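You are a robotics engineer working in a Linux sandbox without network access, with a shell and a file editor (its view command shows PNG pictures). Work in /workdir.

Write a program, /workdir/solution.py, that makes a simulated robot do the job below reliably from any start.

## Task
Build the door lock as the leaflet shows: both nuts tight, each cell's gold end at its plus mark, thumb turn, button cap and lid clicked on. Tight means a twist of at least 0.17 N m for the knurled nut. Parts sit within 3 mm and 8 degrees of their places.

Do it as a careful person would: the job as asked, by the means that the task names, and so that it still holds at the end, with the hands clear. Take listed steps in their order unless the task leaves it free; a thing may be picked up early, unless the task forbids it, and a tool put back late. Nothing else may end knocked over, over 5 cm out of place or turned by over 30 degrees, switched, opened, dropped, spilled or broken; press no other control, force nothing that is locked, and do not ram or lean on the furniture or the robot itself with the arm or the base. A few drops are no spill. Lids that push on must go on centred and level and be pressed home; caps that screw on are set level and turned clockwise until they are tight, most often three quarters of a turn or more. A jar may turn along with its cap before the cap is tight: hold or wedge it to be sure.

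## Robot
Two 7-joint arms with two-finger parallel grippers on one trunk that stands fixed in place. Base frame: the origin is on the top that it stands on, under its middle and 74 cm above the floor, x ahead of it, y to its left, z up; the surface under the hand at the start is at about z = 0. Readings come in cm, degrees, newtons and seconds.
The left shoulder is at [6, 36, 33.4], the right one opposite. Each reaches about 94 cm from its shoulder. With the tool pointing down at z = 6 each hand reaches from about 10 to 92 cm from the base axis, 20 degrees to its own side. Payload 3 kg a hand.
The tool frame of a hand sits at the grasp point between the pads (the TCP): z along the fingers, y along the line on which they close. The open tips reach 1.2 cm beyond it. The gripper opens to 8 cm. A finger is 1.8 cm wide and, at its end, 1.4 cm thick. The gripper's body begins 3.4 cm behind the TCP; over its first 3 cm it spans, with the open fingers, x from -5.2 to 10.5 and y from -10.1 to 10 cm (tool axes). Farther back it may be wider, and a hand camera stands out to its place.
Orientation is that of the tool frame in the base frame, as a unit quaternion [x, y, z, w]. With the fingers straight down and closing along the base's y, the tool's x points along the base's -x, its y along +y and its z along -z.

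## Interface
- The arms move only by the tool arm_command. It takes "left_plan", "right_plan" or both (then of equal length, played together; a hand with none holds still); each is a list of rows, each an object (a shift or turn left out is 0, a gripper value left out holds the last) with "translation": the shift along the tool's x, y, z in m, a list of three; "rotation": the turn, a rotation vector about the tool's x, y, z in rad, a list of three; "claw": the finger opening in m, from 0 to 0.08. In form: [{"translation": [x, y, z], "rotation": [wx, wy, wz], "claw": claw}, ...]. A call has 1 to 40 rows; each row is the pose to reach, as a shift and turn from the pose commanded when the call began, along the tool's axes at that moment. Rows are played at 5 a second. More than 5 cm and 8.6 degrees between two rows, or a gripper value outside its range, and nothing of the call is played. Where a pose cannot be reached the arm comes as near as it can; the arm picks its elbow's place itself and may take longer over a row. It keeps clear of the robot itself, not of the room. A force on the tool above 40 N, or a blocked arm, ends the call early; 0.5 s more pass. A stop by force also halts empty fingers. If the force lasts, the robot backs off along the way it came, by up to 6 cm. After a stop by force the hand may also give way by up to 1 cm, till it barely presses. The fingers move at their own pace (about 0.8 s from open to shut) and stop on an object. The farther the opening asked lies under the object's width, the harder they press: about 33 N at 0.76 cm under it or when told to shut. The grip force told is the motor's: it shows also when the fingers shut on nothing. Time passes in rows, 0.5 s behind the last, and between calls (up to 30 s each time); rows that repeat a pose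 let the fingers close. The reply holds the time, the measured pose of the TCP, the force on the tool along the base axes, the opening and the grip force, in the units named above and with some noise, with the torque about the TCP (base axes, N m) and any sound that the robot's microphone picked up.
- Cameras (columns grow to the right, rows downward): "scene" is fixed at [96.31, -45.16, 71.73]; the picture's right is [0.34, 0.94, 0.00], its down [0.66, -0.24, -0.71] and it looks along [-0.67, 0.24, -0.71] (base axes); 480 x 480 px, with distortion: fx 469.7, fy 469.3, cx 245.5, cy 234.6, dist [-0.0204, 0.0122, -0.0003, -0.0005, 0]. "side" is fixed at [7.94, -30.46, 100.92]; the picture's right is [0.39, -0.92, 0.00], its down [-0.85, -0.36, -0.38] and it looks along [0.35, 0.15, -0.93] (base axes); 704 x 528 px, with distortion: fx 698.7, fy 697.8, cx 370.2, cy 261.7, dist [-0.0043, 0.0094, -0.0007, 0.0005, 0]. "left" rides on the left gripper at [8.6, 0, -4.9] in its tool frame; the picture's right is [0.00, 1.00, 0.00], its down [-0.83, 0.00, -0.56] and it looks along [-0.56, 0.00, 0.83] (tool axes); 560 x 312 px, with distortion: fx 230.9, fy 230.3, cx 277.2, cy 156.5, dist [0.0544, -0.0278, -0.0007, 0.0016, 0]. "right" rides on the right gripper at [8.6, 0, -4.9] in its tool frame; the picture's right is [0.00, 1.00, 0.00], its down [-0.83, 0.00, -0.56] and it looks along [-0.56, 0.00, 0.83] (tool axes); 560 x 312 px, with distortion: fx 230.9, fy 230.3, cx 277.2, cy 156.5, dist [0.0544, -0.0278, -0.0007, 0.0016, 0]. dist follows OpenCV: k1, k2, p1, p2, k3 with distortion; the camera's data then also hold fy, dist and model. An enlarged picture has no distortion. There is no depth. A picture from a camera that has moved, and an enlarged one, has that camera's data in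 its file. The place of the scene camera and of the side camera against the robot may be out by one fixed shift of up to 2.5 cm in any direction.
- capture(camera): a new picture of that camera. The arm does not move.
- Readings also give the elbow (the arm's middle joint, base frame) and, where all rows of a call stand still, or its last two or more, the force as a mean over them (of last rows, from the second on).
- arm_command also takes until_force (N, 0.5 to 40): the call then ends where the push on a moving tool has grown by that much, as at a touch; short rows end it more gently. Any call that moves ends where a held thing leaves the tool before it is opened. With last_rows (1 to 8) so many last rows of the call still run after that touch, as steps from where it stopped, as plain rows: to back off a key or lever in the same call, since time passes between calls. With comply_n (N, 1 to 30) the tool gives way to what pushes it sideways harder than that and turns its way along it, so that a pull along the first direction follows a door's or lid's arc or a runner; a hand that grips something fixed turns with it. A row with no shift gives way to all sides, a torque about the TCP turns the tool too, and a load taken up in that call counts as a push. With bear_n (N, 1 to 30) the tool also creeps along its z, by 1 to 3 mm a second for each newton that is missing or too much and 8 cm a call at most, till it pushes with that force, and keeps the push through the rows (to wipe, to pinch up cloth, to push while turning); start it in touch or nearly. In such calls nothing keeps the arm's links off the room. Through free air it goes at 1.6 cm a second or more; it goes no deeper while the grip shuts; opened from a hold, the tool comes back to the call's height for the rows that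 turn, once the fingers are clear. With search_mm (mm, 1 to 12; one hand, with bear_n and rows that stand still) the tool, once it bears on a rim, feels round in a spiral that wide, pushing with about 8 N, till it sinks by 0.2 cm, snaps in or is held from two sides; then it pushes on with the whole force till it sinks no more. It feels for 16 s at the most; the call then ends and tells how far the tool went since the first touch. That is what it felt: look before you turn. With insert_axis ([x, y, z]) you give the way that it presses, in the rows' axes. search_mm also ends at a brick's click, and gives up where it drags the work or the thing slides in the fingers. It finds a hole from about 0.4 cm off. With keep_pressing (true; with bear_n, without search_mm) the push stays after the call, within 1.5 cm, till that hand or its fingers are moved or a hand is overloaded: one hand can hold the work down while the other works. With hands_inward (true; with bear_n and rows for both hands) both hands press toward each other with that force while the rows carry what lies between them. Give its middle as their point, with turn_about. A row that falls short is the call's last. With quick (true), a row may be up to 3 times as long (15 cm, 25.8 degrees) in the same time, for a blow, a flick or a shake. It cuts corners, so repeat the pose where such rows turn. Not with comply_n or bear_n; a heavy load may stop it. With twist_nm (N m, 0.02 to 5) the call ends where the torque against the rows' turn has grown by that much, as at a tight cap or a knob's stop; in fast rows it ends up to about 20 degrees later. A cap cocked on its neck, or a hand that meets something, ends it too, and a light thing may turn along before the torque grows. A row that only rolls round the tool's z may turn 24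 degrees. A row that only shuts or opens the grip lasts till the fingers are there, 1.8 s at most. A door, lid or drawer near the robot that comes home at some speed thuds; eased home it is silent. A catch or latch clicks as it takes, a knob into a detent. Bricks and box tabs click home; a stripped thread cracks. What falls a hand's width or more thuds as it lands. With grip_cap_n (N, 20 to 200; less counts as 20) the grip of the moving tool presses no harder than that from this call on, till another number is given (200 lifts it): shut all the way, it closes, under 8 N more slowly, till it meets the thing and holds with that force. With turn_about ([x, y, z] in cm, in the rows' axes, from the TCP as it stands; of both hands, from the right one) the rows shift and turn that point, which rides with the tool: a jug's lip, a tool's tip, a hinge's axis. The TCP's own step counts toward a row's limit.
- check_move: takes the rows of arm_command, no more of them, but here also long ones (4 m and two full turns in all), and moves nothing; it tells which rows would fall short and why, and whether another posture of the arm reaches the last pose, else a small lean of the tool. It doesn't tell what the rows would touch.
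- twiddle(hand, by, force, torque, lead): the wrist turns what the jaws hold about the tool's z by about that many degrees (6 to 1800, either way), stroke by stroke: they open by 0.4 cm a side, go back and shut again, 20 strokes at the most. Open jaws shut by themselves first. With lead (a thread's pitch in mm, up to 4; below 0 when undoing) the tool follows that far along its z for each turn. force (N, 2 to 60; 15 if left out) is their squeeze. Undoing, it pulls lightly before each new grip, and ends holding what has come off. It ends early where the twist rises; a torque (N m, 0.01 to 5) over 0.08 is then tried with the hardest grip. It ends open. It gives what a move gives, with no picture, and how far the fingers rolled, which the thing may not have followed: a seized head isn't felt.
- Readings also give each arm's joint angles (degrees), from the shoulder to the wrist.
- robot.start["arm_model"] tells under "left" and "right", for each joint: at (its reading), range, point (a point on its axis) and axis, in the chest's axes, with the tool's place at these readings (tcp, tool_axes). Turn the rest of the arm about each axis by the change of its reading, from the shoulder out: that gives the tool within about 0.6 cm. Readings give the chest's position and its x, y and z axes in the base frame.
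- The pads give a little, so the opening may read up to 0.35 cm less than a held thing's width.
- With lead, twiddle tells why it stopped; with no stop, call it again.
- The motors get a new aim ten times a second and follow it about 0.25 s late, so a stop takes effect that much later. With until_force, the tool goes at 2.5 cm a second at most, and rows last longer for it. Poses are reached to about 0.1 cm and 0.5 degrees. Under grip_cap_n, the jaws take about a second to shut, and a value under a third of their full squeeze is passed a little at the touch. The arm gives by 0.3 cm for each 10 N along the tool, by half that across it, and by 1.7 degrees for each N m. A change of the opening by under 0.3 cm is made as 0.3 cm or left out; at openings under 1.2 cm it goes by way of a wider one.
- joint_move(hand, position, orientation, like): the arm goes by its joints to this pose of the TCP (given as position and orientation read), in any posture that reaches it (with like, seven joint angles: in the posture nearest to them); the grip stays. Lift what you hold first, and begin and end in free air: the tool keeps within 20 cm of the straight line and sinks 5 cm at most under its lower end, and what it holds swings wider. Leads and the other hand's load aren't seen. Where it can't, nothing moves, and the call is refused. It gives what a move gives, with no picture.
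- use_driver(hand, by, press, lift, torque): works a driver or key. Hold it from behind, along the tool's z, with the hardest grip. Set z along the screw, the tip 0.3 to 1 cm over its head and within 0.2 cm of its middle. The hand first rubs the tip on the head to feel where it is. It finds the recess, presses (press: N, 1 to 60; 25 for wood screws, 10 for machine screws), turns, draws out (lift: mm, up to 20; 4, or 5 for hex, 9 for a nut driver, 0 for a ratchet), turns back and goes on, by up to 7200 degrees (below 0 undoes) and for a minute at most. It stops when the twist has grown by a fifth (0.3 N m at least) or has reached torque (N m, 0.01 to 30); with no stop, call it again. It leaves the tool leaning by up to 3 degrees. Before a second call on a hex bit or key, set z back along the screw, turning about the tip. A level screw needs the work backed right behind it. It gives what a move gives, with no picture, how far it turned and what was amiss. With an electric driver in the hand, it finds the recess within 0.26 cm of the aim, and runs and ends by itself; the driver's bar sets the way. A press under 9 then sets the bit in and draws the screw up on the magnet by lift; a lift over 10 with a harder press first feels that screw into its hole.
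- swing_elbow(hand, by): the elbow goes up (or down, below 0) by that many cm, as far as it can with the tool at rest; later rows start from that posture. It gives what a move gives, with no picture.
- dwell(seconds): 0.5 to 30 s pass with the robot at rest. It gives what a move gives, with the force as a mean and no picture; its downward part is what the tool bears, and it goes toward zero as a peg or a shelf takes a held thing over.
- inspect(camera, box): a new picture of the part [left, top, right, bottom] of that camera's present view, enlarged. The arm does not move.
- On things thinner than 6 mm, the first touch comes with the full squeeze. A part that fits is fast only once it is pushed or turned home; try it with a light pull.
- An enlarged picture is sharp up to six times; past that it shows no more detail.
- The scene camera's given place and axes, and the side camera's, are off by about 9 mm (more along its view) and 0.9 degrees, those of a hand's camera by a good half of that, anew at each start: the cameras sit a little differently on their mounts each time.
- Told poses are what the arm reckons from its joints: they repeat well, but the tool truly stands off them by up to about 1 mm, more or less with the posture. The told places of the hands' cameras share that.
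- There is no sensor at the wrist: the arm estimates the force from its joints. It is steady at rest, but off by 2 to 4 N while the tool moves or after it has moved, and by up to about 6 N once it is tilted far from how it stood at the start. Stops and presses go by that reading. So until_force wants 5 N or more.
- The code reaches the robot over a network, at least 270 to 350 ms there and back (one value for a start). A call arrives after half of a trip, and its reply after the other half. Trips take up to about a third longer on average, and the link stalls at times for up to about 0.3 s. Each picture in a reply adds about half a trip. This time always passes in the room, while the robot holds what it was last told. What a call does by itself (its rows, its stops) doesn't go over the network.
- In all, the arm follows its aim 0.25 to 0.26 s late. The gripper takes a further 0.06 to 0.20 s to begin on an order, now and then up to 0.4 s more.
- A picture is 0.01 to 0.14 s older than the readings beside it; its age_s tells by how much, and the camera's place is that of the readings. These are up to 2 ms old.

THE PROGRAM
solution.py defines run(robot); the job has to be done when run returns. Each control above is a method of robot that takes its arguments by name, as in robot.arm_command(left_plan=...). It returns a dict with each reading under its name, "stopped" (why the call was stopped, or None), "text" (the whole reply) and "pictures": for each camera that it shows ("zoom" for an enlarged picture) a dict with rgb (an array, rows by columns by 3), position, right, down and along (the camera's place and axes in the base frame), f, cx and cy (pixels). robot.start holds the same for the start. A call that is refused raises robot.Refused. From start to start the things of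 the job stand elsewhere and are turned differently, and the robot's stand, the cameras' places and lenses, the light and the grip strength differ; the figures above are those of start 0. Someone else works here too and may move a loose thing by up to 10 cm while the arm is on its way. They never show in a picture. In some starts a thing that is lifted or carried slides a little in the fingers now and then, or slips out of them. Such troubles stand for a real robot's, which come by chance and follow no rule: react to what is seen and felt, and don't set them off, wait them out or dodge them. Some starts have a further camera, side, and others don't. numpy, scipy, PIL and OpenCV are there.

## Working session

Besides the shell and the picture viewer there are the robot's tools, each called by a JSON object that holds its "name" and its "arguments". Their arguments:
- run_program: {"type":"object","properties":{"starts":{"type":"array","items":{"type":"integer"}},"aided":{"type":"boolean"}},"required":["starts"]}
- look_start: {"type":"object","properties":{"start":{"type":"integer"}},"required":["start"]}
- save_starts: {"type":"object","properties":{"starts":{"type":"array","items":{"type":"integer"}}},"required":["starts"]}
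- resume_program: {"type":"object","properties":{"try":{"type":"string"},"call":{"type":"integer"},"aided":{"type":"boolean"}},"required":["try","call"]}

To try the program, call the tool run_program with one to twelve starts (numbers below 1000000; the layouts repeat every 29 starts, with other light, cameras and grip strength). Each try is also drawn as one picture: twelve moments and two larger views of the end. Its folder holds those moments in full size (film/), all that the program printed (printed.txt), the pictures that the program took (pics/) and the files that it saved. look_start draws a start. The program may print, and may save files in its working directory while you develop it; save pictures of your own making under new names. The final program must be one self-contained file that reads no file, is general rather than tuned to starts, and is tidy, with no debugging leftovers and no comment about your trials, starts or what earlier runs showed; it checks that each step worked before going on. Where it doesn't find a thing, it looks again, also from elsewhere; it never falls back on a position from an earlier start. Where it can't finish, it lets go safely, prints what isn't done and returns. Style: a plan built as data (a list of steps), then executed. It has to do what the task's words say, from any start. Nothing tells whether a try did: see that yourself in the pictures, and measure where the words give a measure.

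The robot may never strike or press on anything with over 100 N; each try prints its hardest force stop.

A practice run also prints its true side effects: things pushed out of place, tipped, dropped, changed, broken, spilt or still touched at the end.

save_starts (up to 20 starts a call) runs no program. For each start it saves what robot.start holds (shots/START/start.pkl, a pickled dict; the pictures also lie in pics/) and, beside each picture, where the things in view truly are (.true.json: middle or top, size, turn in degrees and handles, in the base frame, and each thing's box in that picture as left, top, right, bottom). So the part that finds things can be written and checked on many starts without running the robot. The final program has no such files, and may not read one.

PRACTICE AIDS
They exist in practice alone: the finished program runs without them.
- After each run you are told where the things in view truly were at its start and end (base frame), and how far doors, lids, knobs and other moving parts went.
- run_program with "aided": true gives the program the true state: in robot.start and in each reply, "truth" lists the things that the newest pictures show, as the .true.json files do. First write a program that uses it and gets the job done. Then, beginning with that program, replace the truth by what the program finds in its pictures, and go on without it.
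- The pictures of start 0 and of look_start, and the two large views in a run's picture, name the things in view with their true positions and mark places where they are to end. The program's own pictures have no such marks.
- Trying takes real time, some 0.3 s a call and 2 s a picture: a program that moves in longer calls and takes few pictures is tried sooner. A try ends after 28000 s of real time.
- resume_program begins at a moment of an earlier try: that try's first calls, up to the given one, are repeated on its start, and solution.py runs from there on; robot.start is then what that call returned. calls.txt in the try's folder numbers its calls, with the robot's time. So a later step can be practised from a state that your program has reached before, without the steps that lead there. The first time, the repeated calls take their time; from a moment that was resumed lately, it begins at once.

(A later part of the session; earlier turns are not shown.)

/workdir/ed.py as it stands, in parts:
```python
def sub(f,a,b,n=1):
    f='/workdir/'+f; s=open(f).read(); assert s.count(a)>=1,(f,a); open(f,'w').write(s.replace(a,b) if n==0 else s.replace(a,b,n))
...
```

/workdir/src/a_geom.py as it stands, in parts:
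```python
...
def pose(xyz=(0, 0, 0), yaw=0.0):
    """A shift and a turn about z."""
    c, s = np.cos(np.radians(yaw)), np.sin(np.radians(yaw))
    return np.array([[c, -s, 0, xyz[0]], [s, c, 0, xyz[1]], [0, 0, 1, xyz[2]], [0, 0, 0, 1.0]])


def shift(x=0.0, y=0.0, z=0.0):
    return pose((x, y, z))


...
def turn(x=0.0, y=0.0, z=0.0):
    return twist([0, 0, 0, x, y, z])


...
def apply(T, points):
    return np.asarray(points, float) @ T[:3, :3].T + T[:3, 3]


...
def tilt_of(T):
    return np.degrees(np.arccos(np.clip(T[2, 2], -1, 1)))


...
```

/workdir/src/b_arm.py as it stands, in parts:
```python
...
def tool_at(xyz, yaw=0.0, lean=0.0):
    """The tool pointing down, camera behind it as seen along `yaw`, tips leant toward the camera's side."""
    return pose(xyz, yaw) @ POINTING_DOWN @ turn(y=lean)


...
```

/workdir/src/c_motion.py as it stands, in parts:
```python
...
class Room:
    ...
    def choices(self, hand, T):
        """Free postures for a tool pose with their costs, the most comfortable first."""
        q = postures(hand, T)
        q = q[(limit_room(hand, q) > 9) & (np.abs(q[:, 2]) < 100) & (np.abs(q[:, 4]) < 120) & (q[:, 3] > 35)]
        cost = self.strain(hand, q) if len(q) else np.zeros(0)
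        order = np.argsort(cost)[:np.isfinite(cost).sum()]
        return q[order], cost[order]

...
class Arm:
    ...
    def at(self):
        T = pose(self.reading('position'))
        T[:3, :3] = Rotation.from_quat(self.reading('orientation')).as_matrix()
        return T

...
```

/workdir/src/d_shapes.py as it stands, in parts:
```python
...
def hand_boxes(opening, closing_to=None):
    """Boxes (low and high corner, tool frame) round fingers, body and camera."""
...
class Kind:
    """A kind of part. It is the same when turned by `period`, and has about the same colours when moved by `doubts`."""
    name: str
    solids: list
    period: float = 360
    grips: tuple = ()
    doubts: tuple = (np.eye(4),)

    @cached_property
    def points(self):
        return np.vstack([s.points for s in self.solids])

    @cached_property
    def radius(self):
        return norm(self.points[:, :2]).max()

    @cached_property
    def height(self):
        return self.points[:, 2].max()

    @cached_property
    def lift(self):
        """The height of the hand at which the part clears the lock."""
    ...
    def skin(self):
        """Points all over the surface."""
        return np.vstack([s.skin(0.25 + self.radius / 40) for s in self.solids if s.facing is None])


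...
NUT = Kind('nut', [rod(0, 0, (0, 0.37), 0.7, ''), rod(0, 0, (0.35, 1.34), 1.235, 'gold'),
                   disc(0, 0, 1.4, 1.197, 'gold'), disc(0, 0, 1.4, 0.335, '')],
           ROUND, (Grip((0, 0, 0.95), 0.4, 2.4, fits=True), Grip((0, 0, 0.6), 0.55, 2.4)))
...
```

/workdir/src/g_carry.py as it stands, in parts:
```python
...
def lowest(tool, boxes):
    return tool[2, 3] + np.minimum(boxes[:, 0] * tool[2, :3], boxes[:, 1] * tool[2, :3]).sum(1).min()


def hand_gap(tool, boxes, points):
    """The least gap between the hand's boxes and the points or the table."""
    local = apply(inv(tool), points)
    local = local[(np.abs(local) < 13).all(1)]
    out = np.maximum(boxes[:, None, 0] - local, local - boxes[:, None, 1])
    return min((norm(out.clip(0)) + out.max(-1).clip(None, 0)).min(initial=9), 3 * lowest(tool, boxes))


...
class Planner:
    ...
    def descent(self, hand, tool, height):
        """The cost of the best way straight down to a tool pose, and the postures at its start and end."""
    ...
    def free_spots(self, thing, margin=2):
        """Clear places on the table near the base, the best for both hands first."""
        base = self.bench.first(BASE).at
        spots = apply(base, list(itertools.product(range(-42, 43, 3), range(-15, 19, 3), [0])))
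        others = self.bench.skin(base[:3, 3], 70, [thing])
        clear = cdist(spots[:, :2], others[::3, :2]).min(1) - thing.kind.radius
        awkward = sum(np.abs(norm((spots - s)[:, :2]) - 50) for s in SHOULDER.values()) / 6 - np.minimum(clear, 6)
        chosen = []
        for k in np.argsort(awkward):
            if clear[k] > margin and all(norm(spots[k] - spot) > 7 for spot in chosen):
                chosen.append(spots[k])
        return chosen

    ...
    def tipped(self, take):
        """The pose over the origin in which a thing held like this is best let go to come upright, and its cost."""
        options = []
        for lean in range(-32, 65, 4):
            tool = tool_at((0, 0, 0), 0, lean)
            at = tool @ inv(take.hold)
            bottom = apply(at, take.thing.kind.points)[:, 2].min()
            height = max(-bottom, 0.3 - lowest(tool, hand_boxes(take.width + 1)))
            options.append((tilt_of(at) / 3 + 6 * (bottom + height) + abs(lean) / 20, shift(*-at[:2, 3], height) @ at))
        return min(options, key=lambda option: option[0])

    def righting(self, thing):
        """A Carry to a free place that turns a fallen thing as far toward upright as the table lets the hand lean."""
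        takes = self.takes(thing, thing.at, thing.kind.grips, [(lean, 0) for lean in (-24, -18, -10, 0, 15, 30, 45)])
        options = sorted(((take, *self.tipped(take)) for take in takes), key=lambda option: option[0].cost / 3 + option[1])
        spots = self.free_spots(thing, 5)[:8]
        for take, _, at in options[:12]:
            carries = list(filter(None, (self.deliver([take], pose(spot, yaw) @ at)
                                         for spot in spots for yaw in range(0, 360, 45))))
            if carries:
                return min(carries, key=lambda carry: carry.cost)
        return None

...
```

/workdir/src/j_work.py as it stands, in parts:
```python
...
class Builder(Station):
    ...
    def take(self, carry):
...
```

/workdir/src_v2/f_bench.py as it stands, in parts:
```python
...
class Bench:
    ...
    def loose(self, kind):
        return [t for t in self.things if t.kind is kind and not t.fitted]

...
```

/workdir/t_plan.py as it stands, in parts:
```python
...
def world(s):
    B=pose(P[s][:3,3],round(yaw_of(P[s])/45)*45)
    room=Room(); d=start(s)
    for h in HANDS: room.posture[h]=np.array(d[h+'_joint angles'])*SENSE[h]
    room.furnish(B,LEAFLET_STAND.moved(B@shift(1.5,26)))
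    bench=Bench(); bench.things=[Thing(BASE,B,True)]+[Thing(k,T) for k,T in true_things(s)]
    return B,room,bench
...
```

```bash
cd /workdir && cat src/i_steps.py src/j_work.py exp/dev.py exp/full.py exp/tumble.py t_x.py
```

```text
# ---------------------------------------------------------------- the leaflet's steps

@dataclass
class Step:
    """A part and its seat in the base's frame.

    The part meets its guides `entry` above the seat and is let go `stop` above it. `finish` is what makes it fast.
    """
    kind: Kind
    seat: np.ndarray
    entry: float
    finish: str = ''
    stop: float = 0.0

    @property
    def sink(self):
        """How far the part goes down on a thread."""
        return self.stop if self.finish == 'screw' else 0.0


COVER_SEAT = shift(4.3, 0, DECK)
COVER_TOP = DECK + 3.4


def leaflet_steps(plus_ends):
    """The plan, for a holder with its plus marks at these ends (1 or -1 along y)."""
    return [*(Step(CELL, pose((x, 0, DECK), 90 - 90 * end), 1.0, 'press', 0.5) for x, end in zip(SLOTS, plus_ends)),
            Step(BUZZER, shift(*RING, DECK), 0.4),
            Step(BOLT, shift(BOLT_PIN[0] + 2.14, BOLT_PIN[1], DECK), 1.05),
            Step(BOARD, shift(1.3, -3.22, 2.2), 0.75),
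            Step(MOTOR, shift(*CRADLE, DECK), 0.4),
            Step(LARGE_GEAR, shift(*SPINDLE, 2.2), 4.55),
            Step(SMALL_GEAR, shift(*POST, 2.2), 1.75),
            Step(COVER, COVER_SEAT, 5.1),
            *(Step(NUT, shift(*stud, COVER_TOP), 0.9, 'screw', 0.6) for stud in STUDS),
            Step(CAP, COVER_SEAT @ shift(*STEM, 3.4), 0.65, 'click'),
            Step(TURN, shift(*SPINDLE, DECK + 4.6), 0.5, 'click'),
            Step(LID, shift(-6.3, 0, DECK), 3.4, 'click')]


# ---------------------------------------------------------------- handling the parts
# How far a pose may be off its guess, along and about the axes.

LYING = (0.4, 0.4, 0.04, 0.05, 0.05, 5)
STANDING = (0.2, 0.2, 0.15, 0.05, 0.05, 0.3)
HELD_LEVEL = (0.5, 0.1, 0.5, 0.1, 0.1, 2)
HELD_TILTED = (0.5, 0.1, 0.5, 2, 12, 3)
SEATED = (0.3, 0.3, 0.3, 3, 3, 4)
NEARBY = np.vstack([np.zeros(3), circle(0, 0, 0, 0.13, 6), circle(0, 0, 0, 0.26, 10)])
NUT_TORQUE_NM = 0.3
NUT_LEAD = 0.1 / 360


class Builder(Station):
    """Carries out the steps. `carry` is what a hand holds now, with the hold as last seen."""

    def __init__(self, robot):
        super().__init__(robot)
        self.planner = Planner(self.room, self.bench)
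        self.carry = None

    def do(self, step):
        """Fits one part; after a trouble it clears the hands, looks for what has gone and plans anew."""
        self.planner.failed, seated = [], None
        for _ in range(12):
            carry = None
            try:
                self.clear_hands()
                while self.bench.gaps:
                    self.search(PARTS, self.bench.gaps.pop())
                if seated:
                    self.go(self.arms[seated.hand], seated.put.above)
                else:
                    carry, direct = self.plan(step)
                    trace('==', step.kind.name, 'direct' if direct else 'relay', carry.hand, carry.cost, carry.width, np.degrees(np.arccos(-carry.hold[2, 2])), self.link.readings['t'])
                    self.take(carry)
                    if not direct:
                        self.set_down()
                        continue
                    seated = self.fit_in(step)
                return self.finish(step, seated)
            except Trouble as trouble:
                print(f'Trouble with the {step.kind.name}: {trouble}.')
                if carry:
                    self.planner.shun(carry)
        raise Trouble(f'the {step.kind.name} could not be fitted')

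    def plan(self, step):
        """A Carry for the step's part, and whether it leads to the seat or to a better place on the table."""
        if not self.bench.loose(step.kind):
            self.search([step.kind], self.base.xy)
        seat, things = self.base.at @ step.seat @ shift(z=step.stop), self.bench.loose(step.kind)
        if not things:
            raise Trouble('it is not to be found')
        ways = self.planner.fitting(step, things[0], seat)
        carries = list(filter(None, (self.planner.direct(step, thing, thing.at, seat, ways) for thing in things)))
        if carries:
            return min(carries, key=lambda carry: carry.cost), True
        carry = next(filter(None, (self.planner.relay(step, thing, seat, ways) for thing in things)), None)
        if not carry:
            raise Trouble('no hand can take it')
        return carry, False

    # -- taking and putting

    def take(self, carry):
        arm, thing = self.arms[carry.hand], carry.thing
        self.go(arm, carry.take.above)
        arm.grip(carry.take.opening)
        thing.at = carry.take.part
        self.notice(arm)
        if thing in self.bench.things and not self.examine(arm, thing):
            self.bench.forget(thing)
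        tool = thing.at @ carry.hold
        if thing not in self.bench.things or norm(apply(thing.at - carry.take.part, thing.kind.points)).max() > 2:
            raise Trouble('it is not where it was')
        self.approach(arm, raised(tool, max(thing.points[:, 2].max() + TIP + 1, tool[2, 3] + 2.5)))
        view = self.view(arm, arm.close_up(thing.surround(0.3)), thing)
        at, edges = fit([view], thing.kind.solids, thing.at, LYING)
        trace('near', untwist(inv(thing.at) @ at), edges, truly(self.link, thing.kind, at))
        if edges < 0.35:
            self.bench.forget(thing)
            raise Trouble('it is not under the hand')
        thing.at, tool = at, at @ carry.hold
        if hand_gap(tool, hand_boxes(carry.take.opening), self.bench.skin(thing.xy, 12, [thing])) < -0.1:
            raise Trouble('there is no room for the fingers')
        self.approach(arm, tool)
        width = arm.grip(0)
        self.carry = replace(carry, width=width)
        arm.load = max(EMPTY_HAND, norm(apply(inv(carry.hold), thing.kind.points)).max() + 1)
        trace('grip', untwist(inv(tool) @ arm.at), width, carry.width, arm.reading('grip_force'))
        if not -0.2 - 0.14 * carry.width < width - carry.width < 0.3:
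            self.let_go(arm, carry.take.opening, at)
            raise Trouble('the fingers did not get it right')
        self.rise(arm, thing.kind.lift)

    def approach(self, arm, goal):
        if arm.line(goal, 0.5, until_force=12):
            raise Trouble('the hand met something')

    def look_in_hand(self, arm):
        """Sets the hold right by a picture, since a part may lie off the middle or slide in the fingers."""
        carry, thing = self.carry, self.carry.thing
        if abs(arm.width - carry.width) > 0.2 + 0.1 * carry.width:
            raise Trouble('it has slipped')
        thing.at = arm.at @ inv(carry.hold)
        view = self.view(arm, arm.close_up(thing.surround(0.5)), thing)
        tool, solids = view[0].tool, placed(thing.kind.solids, inv(carry.hold))
        level, tilted = (fit([view], solids, tool, spread, 0.55) for spread in (HELD_LEVEL, HELD_TILTED))
        seen, edges = tilted if tilted[1] > level[1] + 0.08 else level
        trace('in hand', untwist(inv(tool) @ level[0]), level[1], untwist(inv(tool) @ tilted[0]), tilted[1], arm.width)
        if edges < 0.4:
            raise Trouble('it lies askew in the fingers')
        carry.hold = carry.hold @ inv(seen) @ tool

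    def let_go(self, arm, opening, at):
        self.carry.thing.at, self.carry, arm.load = at, None, 0.0
        arm.grip(opening)

    def set_down(self):
        arm, put = self.arms[self.carry.hand], self.carry.put
        self.go(arm, put.above)
        with suppress(Trouble):
            self.look_in_hand(arm)
        goal = put.part @ self.carry.hold
        self.approach(arm, shift(z=1.5) @ goal)
        arm.line(shift(z=-0.1) @ goal, 0.2, until_force=8)
        trace('set down', (arm.at - goal)[:3, 3], arm.reading('force'))
        self.let_go(arm, put.opening, put.part)
        self.rise(arm)

    def clear_hands(self):
        """Puts aside what a hand still holds, or notes that it has gone."""
        if self.carry:
            arm, thing = self.arms[self.carry.hand], self.carry.thing
            if arm.width < 0.3:
                trace('DROPPED', thing.kind.name, arm.at[:3, 3], [(T[:3, 3].round(1).tolist(), t) for T, t in true_now(self.link, thing.kind)])
                self.let_go(arm, 0, pose((*arm.at[:2, 3], 0)))
                self.bench.forget(thing)
            else:
                self.rise(arm, thing.kind.lift)
                self.carry = self.planner.aside(self.carry) or self.carry
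                self.set_down()

    # -- fitting

    def host(self, step):
        """What the step's part is set on, and that thing's pose in the base's frame."""
        return (self.bench.first(COVER), COVER_SEAT) if step.kind is CAP else (self.base, np.eye(4))

    def fit_in(self, step):
        """Brings the held part into its seat, lets it go and gives the Carry that did so."""
        carry, arm = self.carry, self.arms[self.carry.hand]
        host, home = self.host(step)
        self.go(arm, carry.put.above)
        carry.clicks = self.link.clicks
        for _ in range(2):
            place = self.line_up(arm, step, host, inv(self.base.at @ home) @ carry.put.part)
            if self.lower(arm, step, place):
                break
            arm.line(shift(z=step.entry + 0.5) @ arm.aim, 0.5)
        else:
            raise Trouble('it does not go into its seat')
        if step.sink:
            place[:2, 3] = (arm.at @ inv(carry.hold))[:2, 3]
            self.stroke(arm, place, carry.put.roll)
        self.let_go(arm, carry.put.opening, shift(z=-step.stop) @ place)
        carry.thing.fitted = True
        return carry

    def line_up(self, arm, step, host, seat):
        """Holds the part near its seat, sees both in one view and brings it over the seat; tells where to let it go."""
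        over = shift(z=step.entry - step.stop)
        aside = max(0.0, 2 * (step.kind.radius - 3.8))
        arm.line(shift(z=1.3) @ over @ host.at @ seat @ self.carry.hold @ shift(x=-aside))
        self.look_in_hand(arm)
        seen, edges = fit([self.view(arm, arm.picture(), host)], host.kind.solids, host.at, STANDING)
        trace('host', untwist(inv(host.at) @ seen), edges)
        place = (seen if edges > 0.35 else host.at) @ seat
        place = pose(place[:3, 3], yaw_of(place))
        if aside:
            arm.line(shift(z=1.3) @ over @ place @ self.carry.hold)
        self.approach(arm, shift(z=0.4) @ over @ place @ self.carry.hold)
        trace('over seat', untwist(inv(arm.aim) @ arm.at), arm.reading('force'))
        return place

    def lower(self, arm, step, place):
        """Lowers the part by feel; where it catches, tries the places round about. Tells whether it got down."""
        goal, level, untried = place @ self.carry.hold, np.inf, []
        while True:
            stopped = arm.line(shift(z=goal[2, 3] - 0.1 - arm.aim[2, 3]) @ arm.aim, 0.12, until_force=8)
            off = (arm.at - goal)[:3, 3]
            trace('down', stopped, off, arm.reading('force'), truly(self.link, step.kind, place))
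            if arm.width < 0.3:
                raise Trouble('it has slipped')
            if off[2] < (0.5 if step.kind is CELL else 0.2 if step.sink else 0.3):
                return True
            if off[2] < level - 0.15:
                level, untried = off[2], [shift(*off + near + [0, 0, 0.25]) @ goal for near in NEARBY]
            if not untried:
                return False
            arm.path([shift(*off + [0, 0, 0.25]) @ goal] + [untried.pop(0)] * 2)

    def finish(self, step, carry):
        """Makes a seated part fast, draws the hand back and looks at the result."""
        arm = self.arms[carry.hand]
        if step.finish == 'screw':
            self.screw(arm, step, carry)
        elif step.finish:
            self.press(arm, carry.thing, carry.clicks + (step.finish == 'click'))
        self.rise(arm)
        host, home = self.host(step)
        self.check_seat(arm, carry.thing, host, inv(self.base.at @ home) @ shift(z=-step.stop) @ carry.put.part)

    def press(self, arm, thing, clicks):
        """Presses a part home with the shut fingertips, till it is down and the clicks have been heard."""
        top = tool_at(apply(thing.at, [0, 0, thing.kind.height + TIP]), yaw_of(arm.aim @ POINTING_DOWN))
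        arm.line(shift(z=1.3) @ top)
        arm.grip(0)
        for across, force in ((0, 27), (0.4, 30), (-0.4, 30), (0, 35)):
            arm.line(top @ shift(across, 0, 1.5), 0.1, until_force=force)
            trace('pressed', (arm.at - top)[:3, 3], arm.reading('force'), self.link.clicks - clicks, truly(self.link, thing.kind, thing.at))
            if (arm.at - top)[2, 3] < 0.28 and self.link.clicks >= clicks:
                return
            arm.line(shift(z=1.0) @ top, 0.5)
        trace('NOT HOME', thing.kind.name)

    def stroke(self, arm, nut, roll):
        """Turns the gripped nut clockwise about its axis; tells by how much, and whether it stalled."""
        start = arm.aim
        stalled = arm.path([nut @ pose((0, 0, -angle * NUT_LEAD), -angle) @ inv(nut) @ start
                            for angle in np.linspace(0, roll, 2 + int(roll / 8))[1:]], twist_nm=NUT_TORQUE_NM)
        turned = untwist(inv(start) @ arm.at)[5]
        trace('stroke', turned, stalled, (arm.at - nut)[:3, 3], arm.reading('force'), arm.reading('ft_torque'), arm.width, truly(self.link, NUT, nut))
        return turned, stalled

    def screw(self, arm, step, carry):
        """Turns the nut down stroke by stroke, till it stands the twist with a fresh grip as well."""
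        nut, total, stalls = carry.thing.at, carry.put.roll, 0
        while stalls < 2 and total < 3200:
            height = max(step.sink - total * NUT_LEAD, 0)
            start = shift(z=height) @ nut @ holding(nut, NUT.grips[0], 0)
            arm.roll(untwist(inv(arm.aim) @ start)[5])
            arm.line(start)
            arm.grip(0)
            turned, stalled = self.stroke(arm, nut, carry.put.roll)
            total, stalls = total + turned, stalled * (1 + stalls * (turned < 30))
            arm.grip(carry.put.opening)
        trace('screwed', total, stalls, self.link.readings['t'])

    def check_seat(self, arm, thing, host, seat):
        picture = arm.close_up(thing.surround(4))
        seen, _ = fit([self.view(arm, picture, host)], host.kind.solids, host.at, STANDING, 0.25)
        at, edges = fit([self.view(arm, picture, thing)], thing.kind.solids, seen @ seat, SEATED)
        off = untwist(inv(seen @ seat) @ at)
        trace('seated', off, edges, likeness(picture, thing.kind, at), likeness(picture, thing.kind, at @ turn(z=180)), truly(self.link, thing.kind, host.at @ seat))
        thing.at = host.at @ seat


def run(robot):
    builder = B[0] = Builder(robot)
    left = leaflet_steps((1, 1, 1, 1))
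    try:
        left = leaflet_steps(builder.survey())
        while left:
            builder.do(left[0])
            left.pop(0)
    except Trouble as trouble:
        print(f'Stopped: {trouble}.')
    with suppress(Trouble):
        builder.clear_hands()
    for arm in builder.arms.values():
        with suppress(Trouble):
            builder.park(arm)
    print('Not done: ' + ', '.join(step.kind.name for step in left) if left else 'The lock is built.')

import pickle, time as _time, traceback
LOG=[]; NOTE=['']; CALLS=[0]
def said(link): return ' | '.join(l for l in link.readings['text'].split('\n') if not l.startswith(('t:','left_','right_','chest','left joints','right joints')))[:400]
def _f(a):
    if isinstance(a,np.ndarray): return '['+' '.join(f'{x:.2f}' for x in a.ravel())+']'
    return f'{a:.2f}' if isinstance(a,(float,np.floating)) else str(a)
_TR=open('trace.txt','w')
def trace(*a): print(f'{CALLS[0]}:',*map(_f,a),file=_TR,flush=True); NOTE[0]=a[0]
_call=Link.call
def _logged(self,control,**k):
    CALLS[0]+=1
    try: r=_call(self,control,**k)
    except Refusal as e:
        CALLS[0]-=1; trace('REFUSED',control,str(e)[-70:],np.array(k.get('position',[0.])),np.array(k.get('like',[0.]))); raise
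    if r.get('heard') or r.get('stopped') and 'as much as was asked' not in str(r['stopped']): trace('   >>',control,r.get('heard'),str(r.get('stopped'))[:200])
    for c,p in r.get('pictures',{}).items():
        LOG.append(dict(call=CALLS[0],cam=k.get('camera'),box=k.get('box'),pic=dict(p,rgb=cv2.imencode('.png',p['rgb'])[1]),read={a:b for a,b in self.readings.items() if a not in('pictures','arm_model')},state=STATE()))
    return r
Link.call=_logged
B=[None]
def STATE():
    b=B[0]
    return b and dict(things=[(t.kind.name,t.at.copy(),t.fitted) for t in b.bench.things],mount={h:a.mount.copy() for h,a in b.arms.items()})
def save(): pickle.dump(LOG,open('log.pkl','wb'))
_KIND={'dead bolt':BOLT,'round buzzer':BUZZER,'worm motor':MOTOR,'large gear':LARGE_GEAR,'small gear':SMALL_GEAR,'circuit board':BOARD,'lock cover':COVER,'teal cell':CELL,'knurled nut':NUT,'thumb turn':TURN,'red button cap':CAP,'battery lid':LID}
def truth_things(robot):
    out={}
    for t in robot.start['truth']:
        if t['name'] in _KIND:
            k=_KIND[t['name']]; z=t['centre'][2]-t['size'][2]/2; T=pose((*t['centre'][:2],z if z>.12 else 0),t['yaw'])
            out[tuple(t['centre'])]=Thing(k,T@shift(-1.12) if k is MOTOR else T)
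    return list(out.values())
def true_now(link,kind):
    out=[]
    for t in link.readings.get('truth',[]):
        if _KIND.get(t['name']) is kind:
            T=pose(t['centre'],t['yaw'])@shift(z=-t['size'][2]/2); out.append((T@shift(-1.12) if kind is MOTOR else T,t.get('tilt',0)))
    return out
def truly(link,kind,at):
    c=true_now(link,kind)
    if not c: return ''
    T,tilt=min(c,key=lambda T:norm((T[0]-at)[:3,3])); d=(at-T)[:3,3]
    return f"{'TRUE' if norm(d)<1.2 else 'FALSE'} {_f(d)} {wrap(yaw_of(at)-yaw_of(T),kind.period):.0f} tilt {tilt}"
def _tinit(self,*a): Exception.__init__(self,*a); trace('   !! trouble:',*a)
Trouble.__init__=_tinit

_run=run
def run(robot):
    c0=_time.process_time()
    for c,p in robot.start['pictures'].items(): LOG.append(dict(call=-1-len(LOG),cam=c,box=None,pic=dict(p,rgb=cv2.imencode('.png',p['rgb'])[1]),read={a:v for a,v in robot.start.items() if a not in('pictures','arm_model')},state=None))
    try: _run(robot)
    except Exception: trace(traceback.format_exc()); print('CRASH',traceback.format_exc()[-300:])
    save(); trace('END cpu',_time.process_time()-c0)

_tipped=Planner.tipped
def run(robot):
    b=B[0]=Builder(robot)
    try:
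        b.survey()
        order=[NUT,CAP,BUZZER,BOLT,MOTOR,LARGE_GEAR,SMALL_GEAR,BOARD,TURN,LID]
        k0=int(abs(b.base.xy[0]*10))%2
        for kind in order[::1-2*k0]:
            try: tumble(b,kind)
            except Trouble as e: trace('FAILED',kind.name,e); b.clear_hands()
    except Exception: trace(traceback.format_exc()); print('CRASH',traceback.format_exc()[-300:])
    save()
def truth_of(b,thing):
    c=[t for t in b.link.readings['truth'] if _KIND.get(t['name']) is thing.kind]
    return min(c,key=lambda t:norm(np.array(t['centre'][:2])-thing.xy))
def tumble(b,kind):
    global tilt_of
    thing=b.bench.loose(kind)[0]; real=tilt_of
    def tipped(self,take):
        global tilt_of
        tilt_of=lambda T:180-real(T)
        try: return _tipped(self,take)
        finally: tilt_of=real
    Planner.tipped=tipped
    for n in range(2):
        c=b.planner.righting(thing)
        if not c: trace('no plan',kind.name,n); return
        arm=b.arms[c.hand]; lean=lambda T:np.degrees(np.arcsin(-T[2,0]))
        trace('== tip',kind.name,n,c.hand,c.width,lean(c.take.part@c.hold),lean(c.put.part@c.hold),tilt_of(c.put.part),apply(c.put.part,kind.points)[:,2].min(),c.put.part[:2,3])
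        if n==0: b.take(c)
        else:
            b.go(arm,c.take.above); arm.grip(c.take.opening); b.approach(arm,thing.at@c.hold); w=arm.grip(0); trace('grip',w,c.width)
            b.carry=replace(c,width=w); arm.load=4; b.rise(arm)
        b.set_down()
        mid=(kind.points.min(0)+kind.points.max(0))/2
        arm.picture(); t=truth_of(b,thing); trace('RESULT',kind.name,t['centre'],t['yaw'],t.get('tilt',0))
        R=thing.at.copy(); y=(c.put.part@c.hold)[:3,1]
        R=min((twist([0,0,0,*(a*y)])@R for a in range(-100,101)),key=lambda T:abs(tilt_of(T)-t.get('tilt',0))+.01*norm(untwist(inv(R)@T)[3:])); R[:3,3]=0
        thing.at=shift(*(t['centre']-apply(R,mid)))@R
        for k in (0,120,240):
            with suppress(Trouble):
                a=b.go_look(np.array(t['centre']),(18,22),yaws=range(k,k+90,30),leans=(0,15))
                a.close_up(np.array(t['centre'])+(kind.radius+2.5)*np.vstack([np.eye(3),-np.eye(3)])); trace('VIEW',kind.name,n)
        a=b.go_look(np.array(t['centre'])+[3,4,0],(30,35)); a.picture(); trace('OVER',kind.name,n)
from t_plan import *
B,room,bench=world(4); pl=Planner(room,bench)
for k in (NUT,CAP,BUZZER,BOLT,MOTOR,LARGE_GEAR,BOARD,TURN):
  th=bench.loose(k)[0]; keep=th.at
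  for a in (90,180):
    R=turn(z=30)@turn(x=a); R[2,3]=-apply(R,k.points)[:,2].min(); th.at=shift(50,-33)@R; t=time.time()
    c=pl.righting(th); lean=lambda T:round(np.degrees(np.arcsin(-T[2,0])))
    print(k.name,a,c and (c.hand,c.width,lean(c.take.part@c.hold),lean(c.put.part@c.hold),round(tilt_of(c.put.part)),apply(c.put.part,k.points)[:,2].min().round(1),c.put.part[:2,3].round()),round(time.time()-t,1))
  th.at=keep
```

View /workdir/start0/pics/000_side.png

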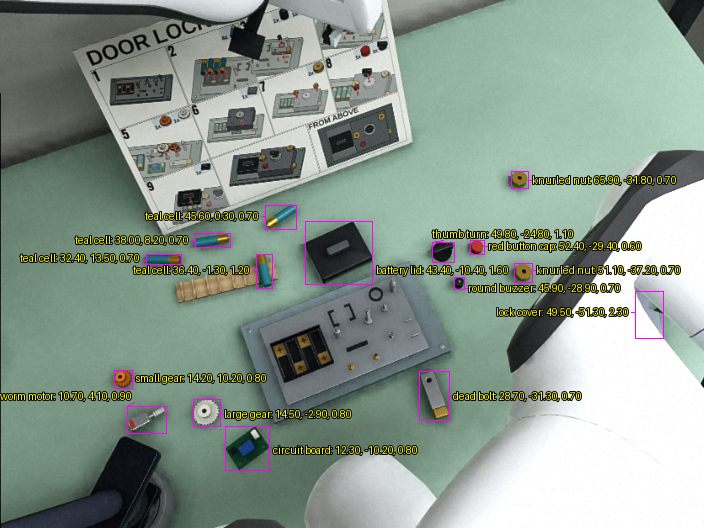

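View /workdir/start0/pics/000_scene.png

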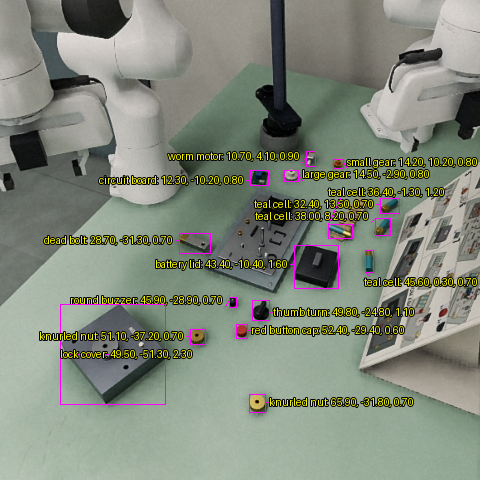

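```bash
cd /workdir && cat t_plan.py t_plan2.py lib.py ed.py grab.py; python build.py exp/dev.py exp/tumble.py; time python t_x.py
```

```text
from lib import *
P=pickle.load(open('plates.pkl','rb'))
def world(s):
    B=pose(P[s][:3,3],round(yaw_of(P[s])/45)*45)
    room=Room(); d=start(s)
    for h in HANDS: room.posture[h]=np.array(d[h+'_joint angles'])*SENSE[h]
    room.furnish(B,LEAFLET_STAND.moved(B@shift(1.5,26)))
    bench=Bench(); bench.things=[Thing(BASE,B,True)]+[Thing(k,T) for k,T in true_things(s)]
    return B,room,bench
if __name__=='__main__':
  for s in map(int,sys.argv[1:]):
    t=time.time(); B,room,bench=world(s); pl=Planner(room,bench)
    print(s,B[:2,3].round(),yaw_of(B).round(),[tool_pose(h,q)[:3,3].round().tolist() for h,q in room.parked.items()],round(time.time()-t,1),end=': ')
    for st in leaflet_steps((1,-1,1,-1)):
        L=bench.loose(st.kind)
        if not L: print(st.kind.name,'?',end=', '); continue
        cs=[c for c in (pl.direct(t,B@st.seat@shift(z=st.stop)) for t in L) if c]
        if cs:
            c=min(cs,key=lambda c:c.cost); print(f'{st.kind.name[:5]} {c.hand[0]} {c.take.cost:.0f}+{c.put.cost:.0f}',end=', '); th=c.thing
        else:
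            th=L[0]; t1=time.time(); c=pl.relay(th,B@st.seat@shift(z=st.stop))
            print(st.kind.name.upper(),apply(inv(B),th.at[:3,3])[:2].round(),c and f'{c.hand[0]} {c.cost:.0f} w{c.width} lean{np.degrees(np.arccos(-c.hold[2,2])):.0f} {time.time()-t1:.0f}s',end=', ')
        th.at=B@st.seat; th.fitted=True
    print(round(time.time()-t,1))
from t_plan import *
for s in map(int,sys.argv[1:]):
    t=time.time(); B,room,bench=world(s); pl=Planner(room,bench)
    print(s,B[:2,3].round(),yaw_of(B).round(),end=': ')
    for st in leaflet_steps((1,-1,1,-1)):
        L=bench.loose(st.kind); seat=B@st.seat@shift(z=st.stop)
        if not L: print(st.kind.name,'?',end=', '); continue
        ways=pl.fitting(st,L[0],seat)
        if not ways: print(f'[NO SEAT {st.kind.name}]',end=' ')
        cs=[c for c in (pl.direct(st,t,t.at,seat,ways) for t in L) if c]
        if cs:
            c=min(cs,key=lambda c:c.cost); print(f'{c.hand[0]}{c.cost:.0f}'+(f'~{c.put.roll}' if st.sink else '')+('L' if ways[0][2][0] else ''),end=' '); th=c.thing
        else:
            th=L[0]; t1=time.time(); c=pl.relay(st,th,seat,ways)
            print(f'<{c.hand[0]}{c.cost:.0f}'+(f'/{np.degrees(np.arccos(-c.hold[2,2])):.0f}' if c.hold[2,2]>-.999 else '')+'>'+('L' if ways[0][2][0] else '') if c else f'[{st.kind.name.upper()} {th.xy.round()} {yaw_of(th.at):.0f}]',end=' ')
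        th.at=B@st.seat; th.fitted=True
    print(round(time.time()-t),flush=True)
import glob,pickle,sys,json,time
for _f in sorted(glob.glob('/workdir/src/?_*.py')): exec(compile(open(_f).read(),_f,'exec'))
from montage import montage
from truth import things as _things
KIND={'dead bolt':BOLT,'round buzzer':BUZZER,'worm motor':MOTOR,'large gear':LARGE_GEAR,'small gear':SMALL_GEAR,'circuit board':BOARD,'lock cover':COVER,'teal cell':CELL,'knurled nut':NUT,'thumb turn':TURN,'red button cap':CAP,'battery lid':LID}
def true_pose(t):
    k=KIND[t['name']]; T=pose((*t['centre'][:2],t['centre'][2]-t['size'][2]/2 if t['centre'][2]-t['size'][2]/2>.12 else 0),t['yaw'])
    return T@shift(-1.22+.1) if k is MOTOR else T
def true_things(s):
    th=_things(s); th=th.values() if isinstance(th,dict) else th
    return [(KIND[t['name']],true_pose(t)) for t in th if t['name'] in KIND]
def start(s): return pickle.load(open(f'/workdir/shots/{s}/start.pkl','rb'))
def overlay(pic,solids,T,hiding=(),k=1,gain=.7,im=None,colour=(255,0,255)):
    if im is None: im=cv2.resize((255*(pic.rgb[...,::-1]/255.)**gain).astype('u1'),None,fx=k,fy=k,interpolation=cv2.INTER_CUBIC)
    P,n=outline(pic,solids,T,hiding)
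    for p in pic.project(apply(T,P)): cv2.circle(im,(int(((p[0]+.5)*k-.5)*16),int(((p[1]+.5)*k-.5)*16)),9,colour,-1,cv2.LINE_AA,4)
    return im
KINDS={k.name:k for k in (BASE,CELL,BUZZER,BOLT,BOARD,MOTOR,LARGE_GEAR,SMALL_GEAR,COVER,NUT,CAP,TURN,LID,RACK,LEAFLET)}
def load(run):
    L=pickle.load(open(glob.glob(f'/workdir/runs/{run:03d}_*/log.pkl' if isinstance(run,int) else f'/workdir/runs/{run}/log.pkl')[0],'rb')); out={}
    for e in L: out[e['call']]=e
    return out
def pic(e,mount=None):
    p=Picture(dict(e['pic'],rgb=cv2.imdecode(e['pic']['rgb'],1)))
    if e['cam'] in HANDS: p.tool=p.told@inv(MOUNT); p.tool[:3,3]=e['read'][e['cam']+'_position']; p.at=p.tool@MOUNT@(e['state']['mount'][e['cam']] if mount is None else mount); p.opening=e['read'][e['cam']+'_gripper_width']
    return p
def state(e): return [Thing(KINDS[n],T,f) for n,T,f in e['state']['things']]
def draw(e,k=1,mount=None):
    p=pic(e,mount); th=[t for t in state(e) if t.kind is not LEAFLET]; im=None; F=placed(finger_solids(p.opening),p.tool) if e['cam'] in HANDS else []
    for t in th: im=overlay(p,t.kind.solids,t.at,[s for u in th if u is not t and norm(u.xy-t.xy)<20 for s in u.solids]+F,k,im=im)
    return overlay(p,finger_marks(p.opening),p.tool,(),k,im=im,colour=(0,255,255)) if F else im
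def sub(f,a,b,n=1):
    f='/workdir/'+f; s=open(f).read(); assert s.count(a)>=1,(f,a); open(f,'w').write(s.replace(a,b) if n==0 else s.replace(a,b,n))
def span(f,a,b,new):
    f='/workdir/'+f; s=open(f).read(); i=s.index(a); j=s.index(b,i) if b else len(s); open(f,'w').write(s[:i]+new+s[j:])
from lib import *
# grab.py cols scale run:call ...  (raw pictures; +call draws overlay)
ims=[];C={}
for a in sys.argv[3:]:
    r,c=a.split(':'); L=C.setdefault(r,None) or load(r if '_' in r else int(r)); C={r:L}; k=float(sys.argv[2])
    ims.append(draw(L[int(c)],k) if c[0]=='+' else cv2.resize(pic(L[int(c)]).rgb[...,::-1],None,fx=k,fy=k,interpolation=cv2.INTER_CUBIC))
montage(ims,'view/a.png',int(sys.argv[1]),1,sys.argv[3:])
['/workdir/src/a_geom.py', '/workdir/src/b_arm.py', '/workdir/src/c_motion.py', '/workdir/src/d_shapes.py', '/workdir/src/e_vision.py', '/workdir/src/f_bench.py', '/workdir/src/g_carry.py', '/workdir/src/h_look.py', '/workdir/src/i_steps.py', '/workdir/src/j_work.py', 'exp/dev.py', 'exp/tumble.py']
nut 90 ('right', 2.4, -30, 24, 36, np.float64(0.0), array([25., 15.])) 1.1
nut 180 None 2.2
button cap 90 ('right', 1.9, -30, 24, 36, np.float64(0.0), array([25., 15.])) 0.7
button cap 180 None 2.2
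buzzer 90 ('right', 1.4, -15, 24, 51, np.float64(-0.0), array([25., 15.])) 1.0
buzzer 180 None 2.4
bolt 90 ('right', 6.4, 0, -56, 34, np.float64(0.1), array([ 67., -27.])) 0.4
bolt 180 ('right', 2.0, 0, -64, 116, np.float64(0.0), array([ 40., -42.])) 0.3
motor 90 ('right', 5.0, -30, 24, 36, np.float64(0.0), array([ 67., -27.])) 0.3
motor 180 ('right', 1.8, 10, -64, 106, np.float64(0.0), array([ 67., -27.])) 0.4
large gear 90 ('right', 1.7, 0, -60, 30, np.float64(0.0), array([25.,  7.])) 0.7
large gear 180 None 2.4
board 90 ('right', 1.9, 0, -60, 30, np.float64(0.0), array([ 40., -42.])) 0.7
board 180 ('right', 3.6, 24, -64, 92, np.float64(0.0), array([ 40., -42.])) 0.7
thumb turn 90 ('right', 3.4, 0, -60, 30, np.float64(0.0), array([ 54., -23.])) 0.4
thumb turn 180 ('right', 3.0, 24, -60, 96, np.float64(0.1), array([ 54., -23.])) 0.6
real	0m17.409s
user	0m17.503s
sys	0m0.071s
```

```bash
cd /workdir && cat > t_y.py <<'E'
from t_plan import *
B,room,bench=world(4); pl=Planner(room,bench)
for lean in (-24,30,45,52,56,60,64):
  for z in (1.5,2.5):
    n=0;m=0; 
    for yaw in range(0,360,45):
        T=tool_at((50,-33,z),yaw,lean)
        n+=len(room.choices('right',T)[0])>0; m+=pl.descent('right',T,14)[0]<np.inf
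    print(lean,z,n,m,round(lowest(T,hand_boxes(3)),2))
th=bench.loose(NUT)[0]; k=NUT
for a in (90,180):
    R=turn(z=30)@turn(x=a); R[2,3]=-apply(R,k.points)[:,2].min(); th.at=shift(50,-33)@R
    takes=pl.takes(th,th.at,k.grips,[(l,0) for l in (-24,-18,-10,0,15,30,45)])
    lean=lambda T:round(-np.degrees(np.arcsin(-T[2,0])))
    print(sorted({(lean(c.take.part@c.hold),round(c.cost),round(pl.tipped(c)[0]),round(tilt_of(pl.tipped(c)[1]))) for c in takes},key=lambda o:o[2]))
E
python t_y.py
```

```text
-24 1.5 7 7 0.04
-24 2.5 7 7 1.04
30 1.5 7 7 0.01
30 2.5 7 7 1.01
45 1.5 6 6 0.02
45 2.5 6 6 1.02
52 1.5 6 6 0.05
52 2.5 6 6 1.05
56 1.5 7 5 0.01
56 2.5 7 7 1.01
60 1.5 0 0 -0.49
60 2.5 7 6 0.51
64 1.5 0 0 -0.98
64 2.5 7 5 0.02
[(30, 9, 13, 36), (0, 2, 15, 34), (30, 11, 15, 36), (0, 4, 17, 34), (15, 4, 18, 51), (15, 6, 18, 51), (15, 4, 19, 49), (15, 5, 19, 49), (15, 7, 21, 49), (15, 6, 21, 49), (0, 4, 23, 66), (0, 2, 23, 66), (30, 9, 24, 64), (30, 6, 24, 64), (30, 12, 25, 64), (30, 9, 25, 64), (-10, 4, 27, 76), (-10, 6, 27, 76), (-10, 7, 27, 76), (-18, 8, 29, 84), (-18, 10, 29, 84), (-18, 5, 29, 84), (45, 16, 29, 79), (45, 17, 30, 79)]
[(-24, 20, 36, 100), (-24, 11, 36, 100), (-24, 13, 36, 100), (-24, 16, 36, 100), (-24, 28, 36, 100), (-18, 10, 38, 106), (-18, 11, 38, 106), (-18, 12, 38, 106), (-18, 26, 38, 106), (-18, 8, 38, 106), (-10, 7, 41, 114), (-10, 8, 41, 114), (-10, 9, 41, 114), (0, 3, 44, 124), (0, 4, 44, 124), (0, 5, 44, 124), (0, 7, 44, 124), (0, 6, 44, 124), (15, 11, 48, 137), (15, 7, 48, 137), (15, 9, 48, 137), (15, 6, 48, 137), (15, 8, 48, 137)]
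```

```bash
cd /workdir && cat > t_y.py <<'E'
from t_plan import *
B,room,bench=world(4); pl=Planner(room,bench)
th=bench.loose(NUT)[0]; k=NUT
R=turn(z=30)@turn(x=180); R[2,3]=-apply(R,k.points)[:,2].min(); th.at=shift(50,-33)@R
takes=pl.takes(th,th.at,k.grips,[(l,0) for l in (-24,)])
c=takes[0]; cost,at=pl.tipped(c)
for spot in pl.free_spots(th,5)[:3]:
  for yaw in range(0,360,90):
    T=pose(spot,yaw)@at@c.hold
    print(spot.round(),yaw,T[2,3].round(2),T[2,:3].round(2),hand_gap(T,hand_boxes(3.3,2.4),bench.skin(spot,12,[th])),len(room.choices(c.hand,T)[0]),pl.descent(c.hand,T,14)[0])
E
python t_y.py
```

```text
[-9.  3.  0.] 0 1.88 [ 0.83  0.   -0.56] 1.1884295669784426 0 inf
[-9.  3.  0.] 90 1.88 [ 0.83  0.   -0.56] 1.1884295669784426 0 inf
[-9.  3.  0.] 180 1.88 [ 0.83  0.   -0.56] 1.1884295669784426 0 inf
[-9.  3.  0.] 270 1.88 [ 0.83  0.   -0.56] 1.1884295669784426 0 inf
[-3.  9.  0.] 0 1.88 [ 0.83  0.   -0.56] 1.1884295669784426 0 inf
[-3.  9.  0.] 90 1.88 [ 0.83  0.   -0.56] 1.1884295669784426 0 inf
[-3.  9.  0.] 180 1.88 [ 0.83  0.   -0.56] 1.1884295669784426 0 inf
[-3.  9.  0.] 270 1.88 [ 0.83  0.   -0.56] 1.1884295669784426 0 inf
[-3. -4.  0.] 0 1.88 [ 0.83  0.   -0.56] 1.1884295669784426 0 inf
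[-3. -4.  0.] 90 1.88 [ 0.83  0.   -0.56] 1.1884295669784426 0 inf
[-3. -4.  0.] 180 1.88 [ 0.83  0.   -0.56] 1.1884295669784426 0 inf
[-3. -4.  0.] 270 1.88 [ 0.83  0.   -0.56] 1.1884295669784426 0 inf
```

```bash
cd /workdir && python - <<'E'
from ed import *
sub('src/g_carry.py',"""        clear = cdist(spots[:, :2], others[::3, :2]).min(1) - thing.kind.radius
""","""        clear = np.minimum(cdist(spots[:, :2], others[::3, :2]).min(1), spots[:, 0] - 18) - thing.kind.radius
""")
sub('src/g_carry.py',"""        takes = self.takes(thing, thing.at, thing.kind.grips, [(lean, 0) for lean in (-24, -18, -10, 0, 15, 30, 45)])
""","""        slants = [(lean, aside * np.sign(lean)) for lean in (-24, -15, 15, 30, 40) for aside in (0, 0.45)]
        takes = self.takes(thing, thing.at, thing.kind.grips, [(0, 0), *slants])
""")
E
cat > t_y.py <<'E'
from t_plan import *
T=tool_at((0,0,0),0,30); print(T[:3,:3].round(2))
E
python t_y.py; sed -i 's/np.arcsin(-T\[2,0\])/np.arcsin(T[2,0])/' t_x.py exp/tumble.py; python t_x.py
```

```text
[[-0.87  0.   -0.5 ]
 [ 0.    1.    0.  ]
 [ 0.5   0.   -0.87]]
nut 90 ('right', 2.4, 30, -24, 36, np.float64(0.0), array([25., 15.])) 1.4
nut 180 ('left', 2.4, -24, 56, 100, np.float64(0.0), array([ 48., -34.])) 1.5
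button cap 90 ('right', 1.9, 0, 56, 34, np.float64(0.1), array([ 31., -38.])) 1.0
button cap 180 ('right', 1.9, -24, 56, 100, np.float64(0.2), array([ 31., -38.])) 1.9
buzzer 90 ('right', 1.4, 0, 56, 34, np.float64(0.1), array([ 35., -38.])) 1.2
buzzer 180 ('left', 1.4, -24, 56, 100, np.float64(0.5), array([ 59., -19.])) 2.0
bolt 90 ('right', 6.4, 0, 56, 34, np.float64(0.1), array([ 44., -51.])) 0.5
bolt 180 ('right', 2.0, 0, 64, 116, np.float64(0.0), array([ 40., -42.])) 0.3
motor 90 ('right', 5.0, 30, -24, 36, np.float64(0.0), array([ 67., -27.])) 0.5
motor 180 ('right', 1.8, -15, 64, 101, np.float64(0.0), array([ 44., -51.])) 0.7
large gear 90 ('right', 1.7, 0, 60, 30, np.float64(0.0), array([ 31., -38.])) 1.1
large gear 180 ('right', 3.6, -24, 60, 96, np.float64(0.1), array([ 31., -38.])) 2.0
board 90 ('right', 1.9, 0, 60, 30, np.float64(0.0), array([ 44., -51.])) 1.0
board 180 ('right', 3.6, -24, 64, 92, np.float64(0.0), array([ 44., -51.])) 0.9
thumb turn 90 ('right', 3.4, 0, 60, 30, np.float64(0.0), array([ 54., -23.])) 0.7
thumb turn 180 ('right', 3.0, -24, 60, 96, np.float64(0.1), array([ 54., -23.])) 1.1
```

```bash
cd /workdir && python - <<'E'
from ed import *
sub('src/g_carry.py',"""            options.append((tilt_of(at) / 3 + 6 * (bottom + height) + abs(lean) / 20, shift(*-at[:2, 3], height) @ at))
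""","""            fall = 4 * (bottom + height) + 2 * (apply(at, take.thing.kind.middle)[2] + height)
            options.append((tilt_of(at) / 3 + fall + abs(lean) / 20, shift(*-at[:2, 3], height) @ at))
""")
sub('src/d_shapes.py',"""    @cached_property
    def lift(self):""","""    @cached_property
    def middle(self):
        \"\"\"About where the weight is.\"\"\"
        return self.skin.mean(0)

    @cached_property
    def lift(self):""")
E
python t_x.py; python build.py exp/dev.py exp/tumble.py
```

```text
nut 90 ('right', 2.4, 0, 56, 34, np.float64(0.1), array([ 31., -38.])) 1.3
nut 180 ('left', 2.4, -24, 56, 100, np.float64(0.0), array([ 48., -34.])) 1.5
button cap 90 ('right', 1.9, 0, 56, 34, np.float64(0.1), array([ 31., -38.])) 1.0
button cap 180 ('right', 1.9, -24, 56, 100, np.float64(0.2), array([ 31., -38.])) 1.8
buzzer 90 ('right', 1.4, 0, 56, 34, np.float64(0.1), array([ 35., -38.])) 1.1
buzzer 180 ('left', 1.4, -24, 56, 100, np.float64(0.5), array([ 59., -19.])) 2.1
bolt 90 ('right', 6.4, 0, 56, 34, np.float64(0.1), array([ 44., -51.])) 0.5
bolt 180 ('left', 6.4, -15, 56, 109, np.float64(0.5), array([ 40., -42.])) 0.3
motor 90 ('right', 5.0, 30, -24, 36, np.float64(0.0), array([ 67., -27.])) 0.5
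motor 180 ('right', 1.8, -15, 56, 109, np.float64(-0.0), array([ 67., -27.])) 0.7
large gear 90 ('right', 1.7, 0, 60, 30, np.float64(0.0), array([ 31., -38.])) 1.1
large gear 180 ('right', 3.6, -24, 60, 96, np.float64(0.1), array([ 31., -38.])) 2.0
board 90 ('right', 1.9, 0, 60, 30, np.float64(0.0), array([ 44., -51.])) 1.0
board 180 ('right', 3.6, -24, 64, 92, np.float64(0.0), array([ 44., -51.])) 0.9
thumb turn 90 ('right', 3.4, 0, 60, 30, np.float64(0.0), array([ 54., -23.])) 0.7
thumb turn 180 ('right', 3.0, -24, 60, 96, np.float64(0.1), array([ 54., -23.])) 1.1
['/workdir/src/a_geom.py', '/workdir/src/b_arm.py', '/workdir/src/c_motion.py', '/workdir/src/d_shapes.py', '/workdir/src/e_vision.py', '/workdir/src/f_bench.py', '/workdir/src/g_carry.py', '/workdir/src/h_look.py', '/workdir/src/i_steps.py', '/workdir/src/j_work.py', 'exp/dev.py', 'exp/tumble.py']
```

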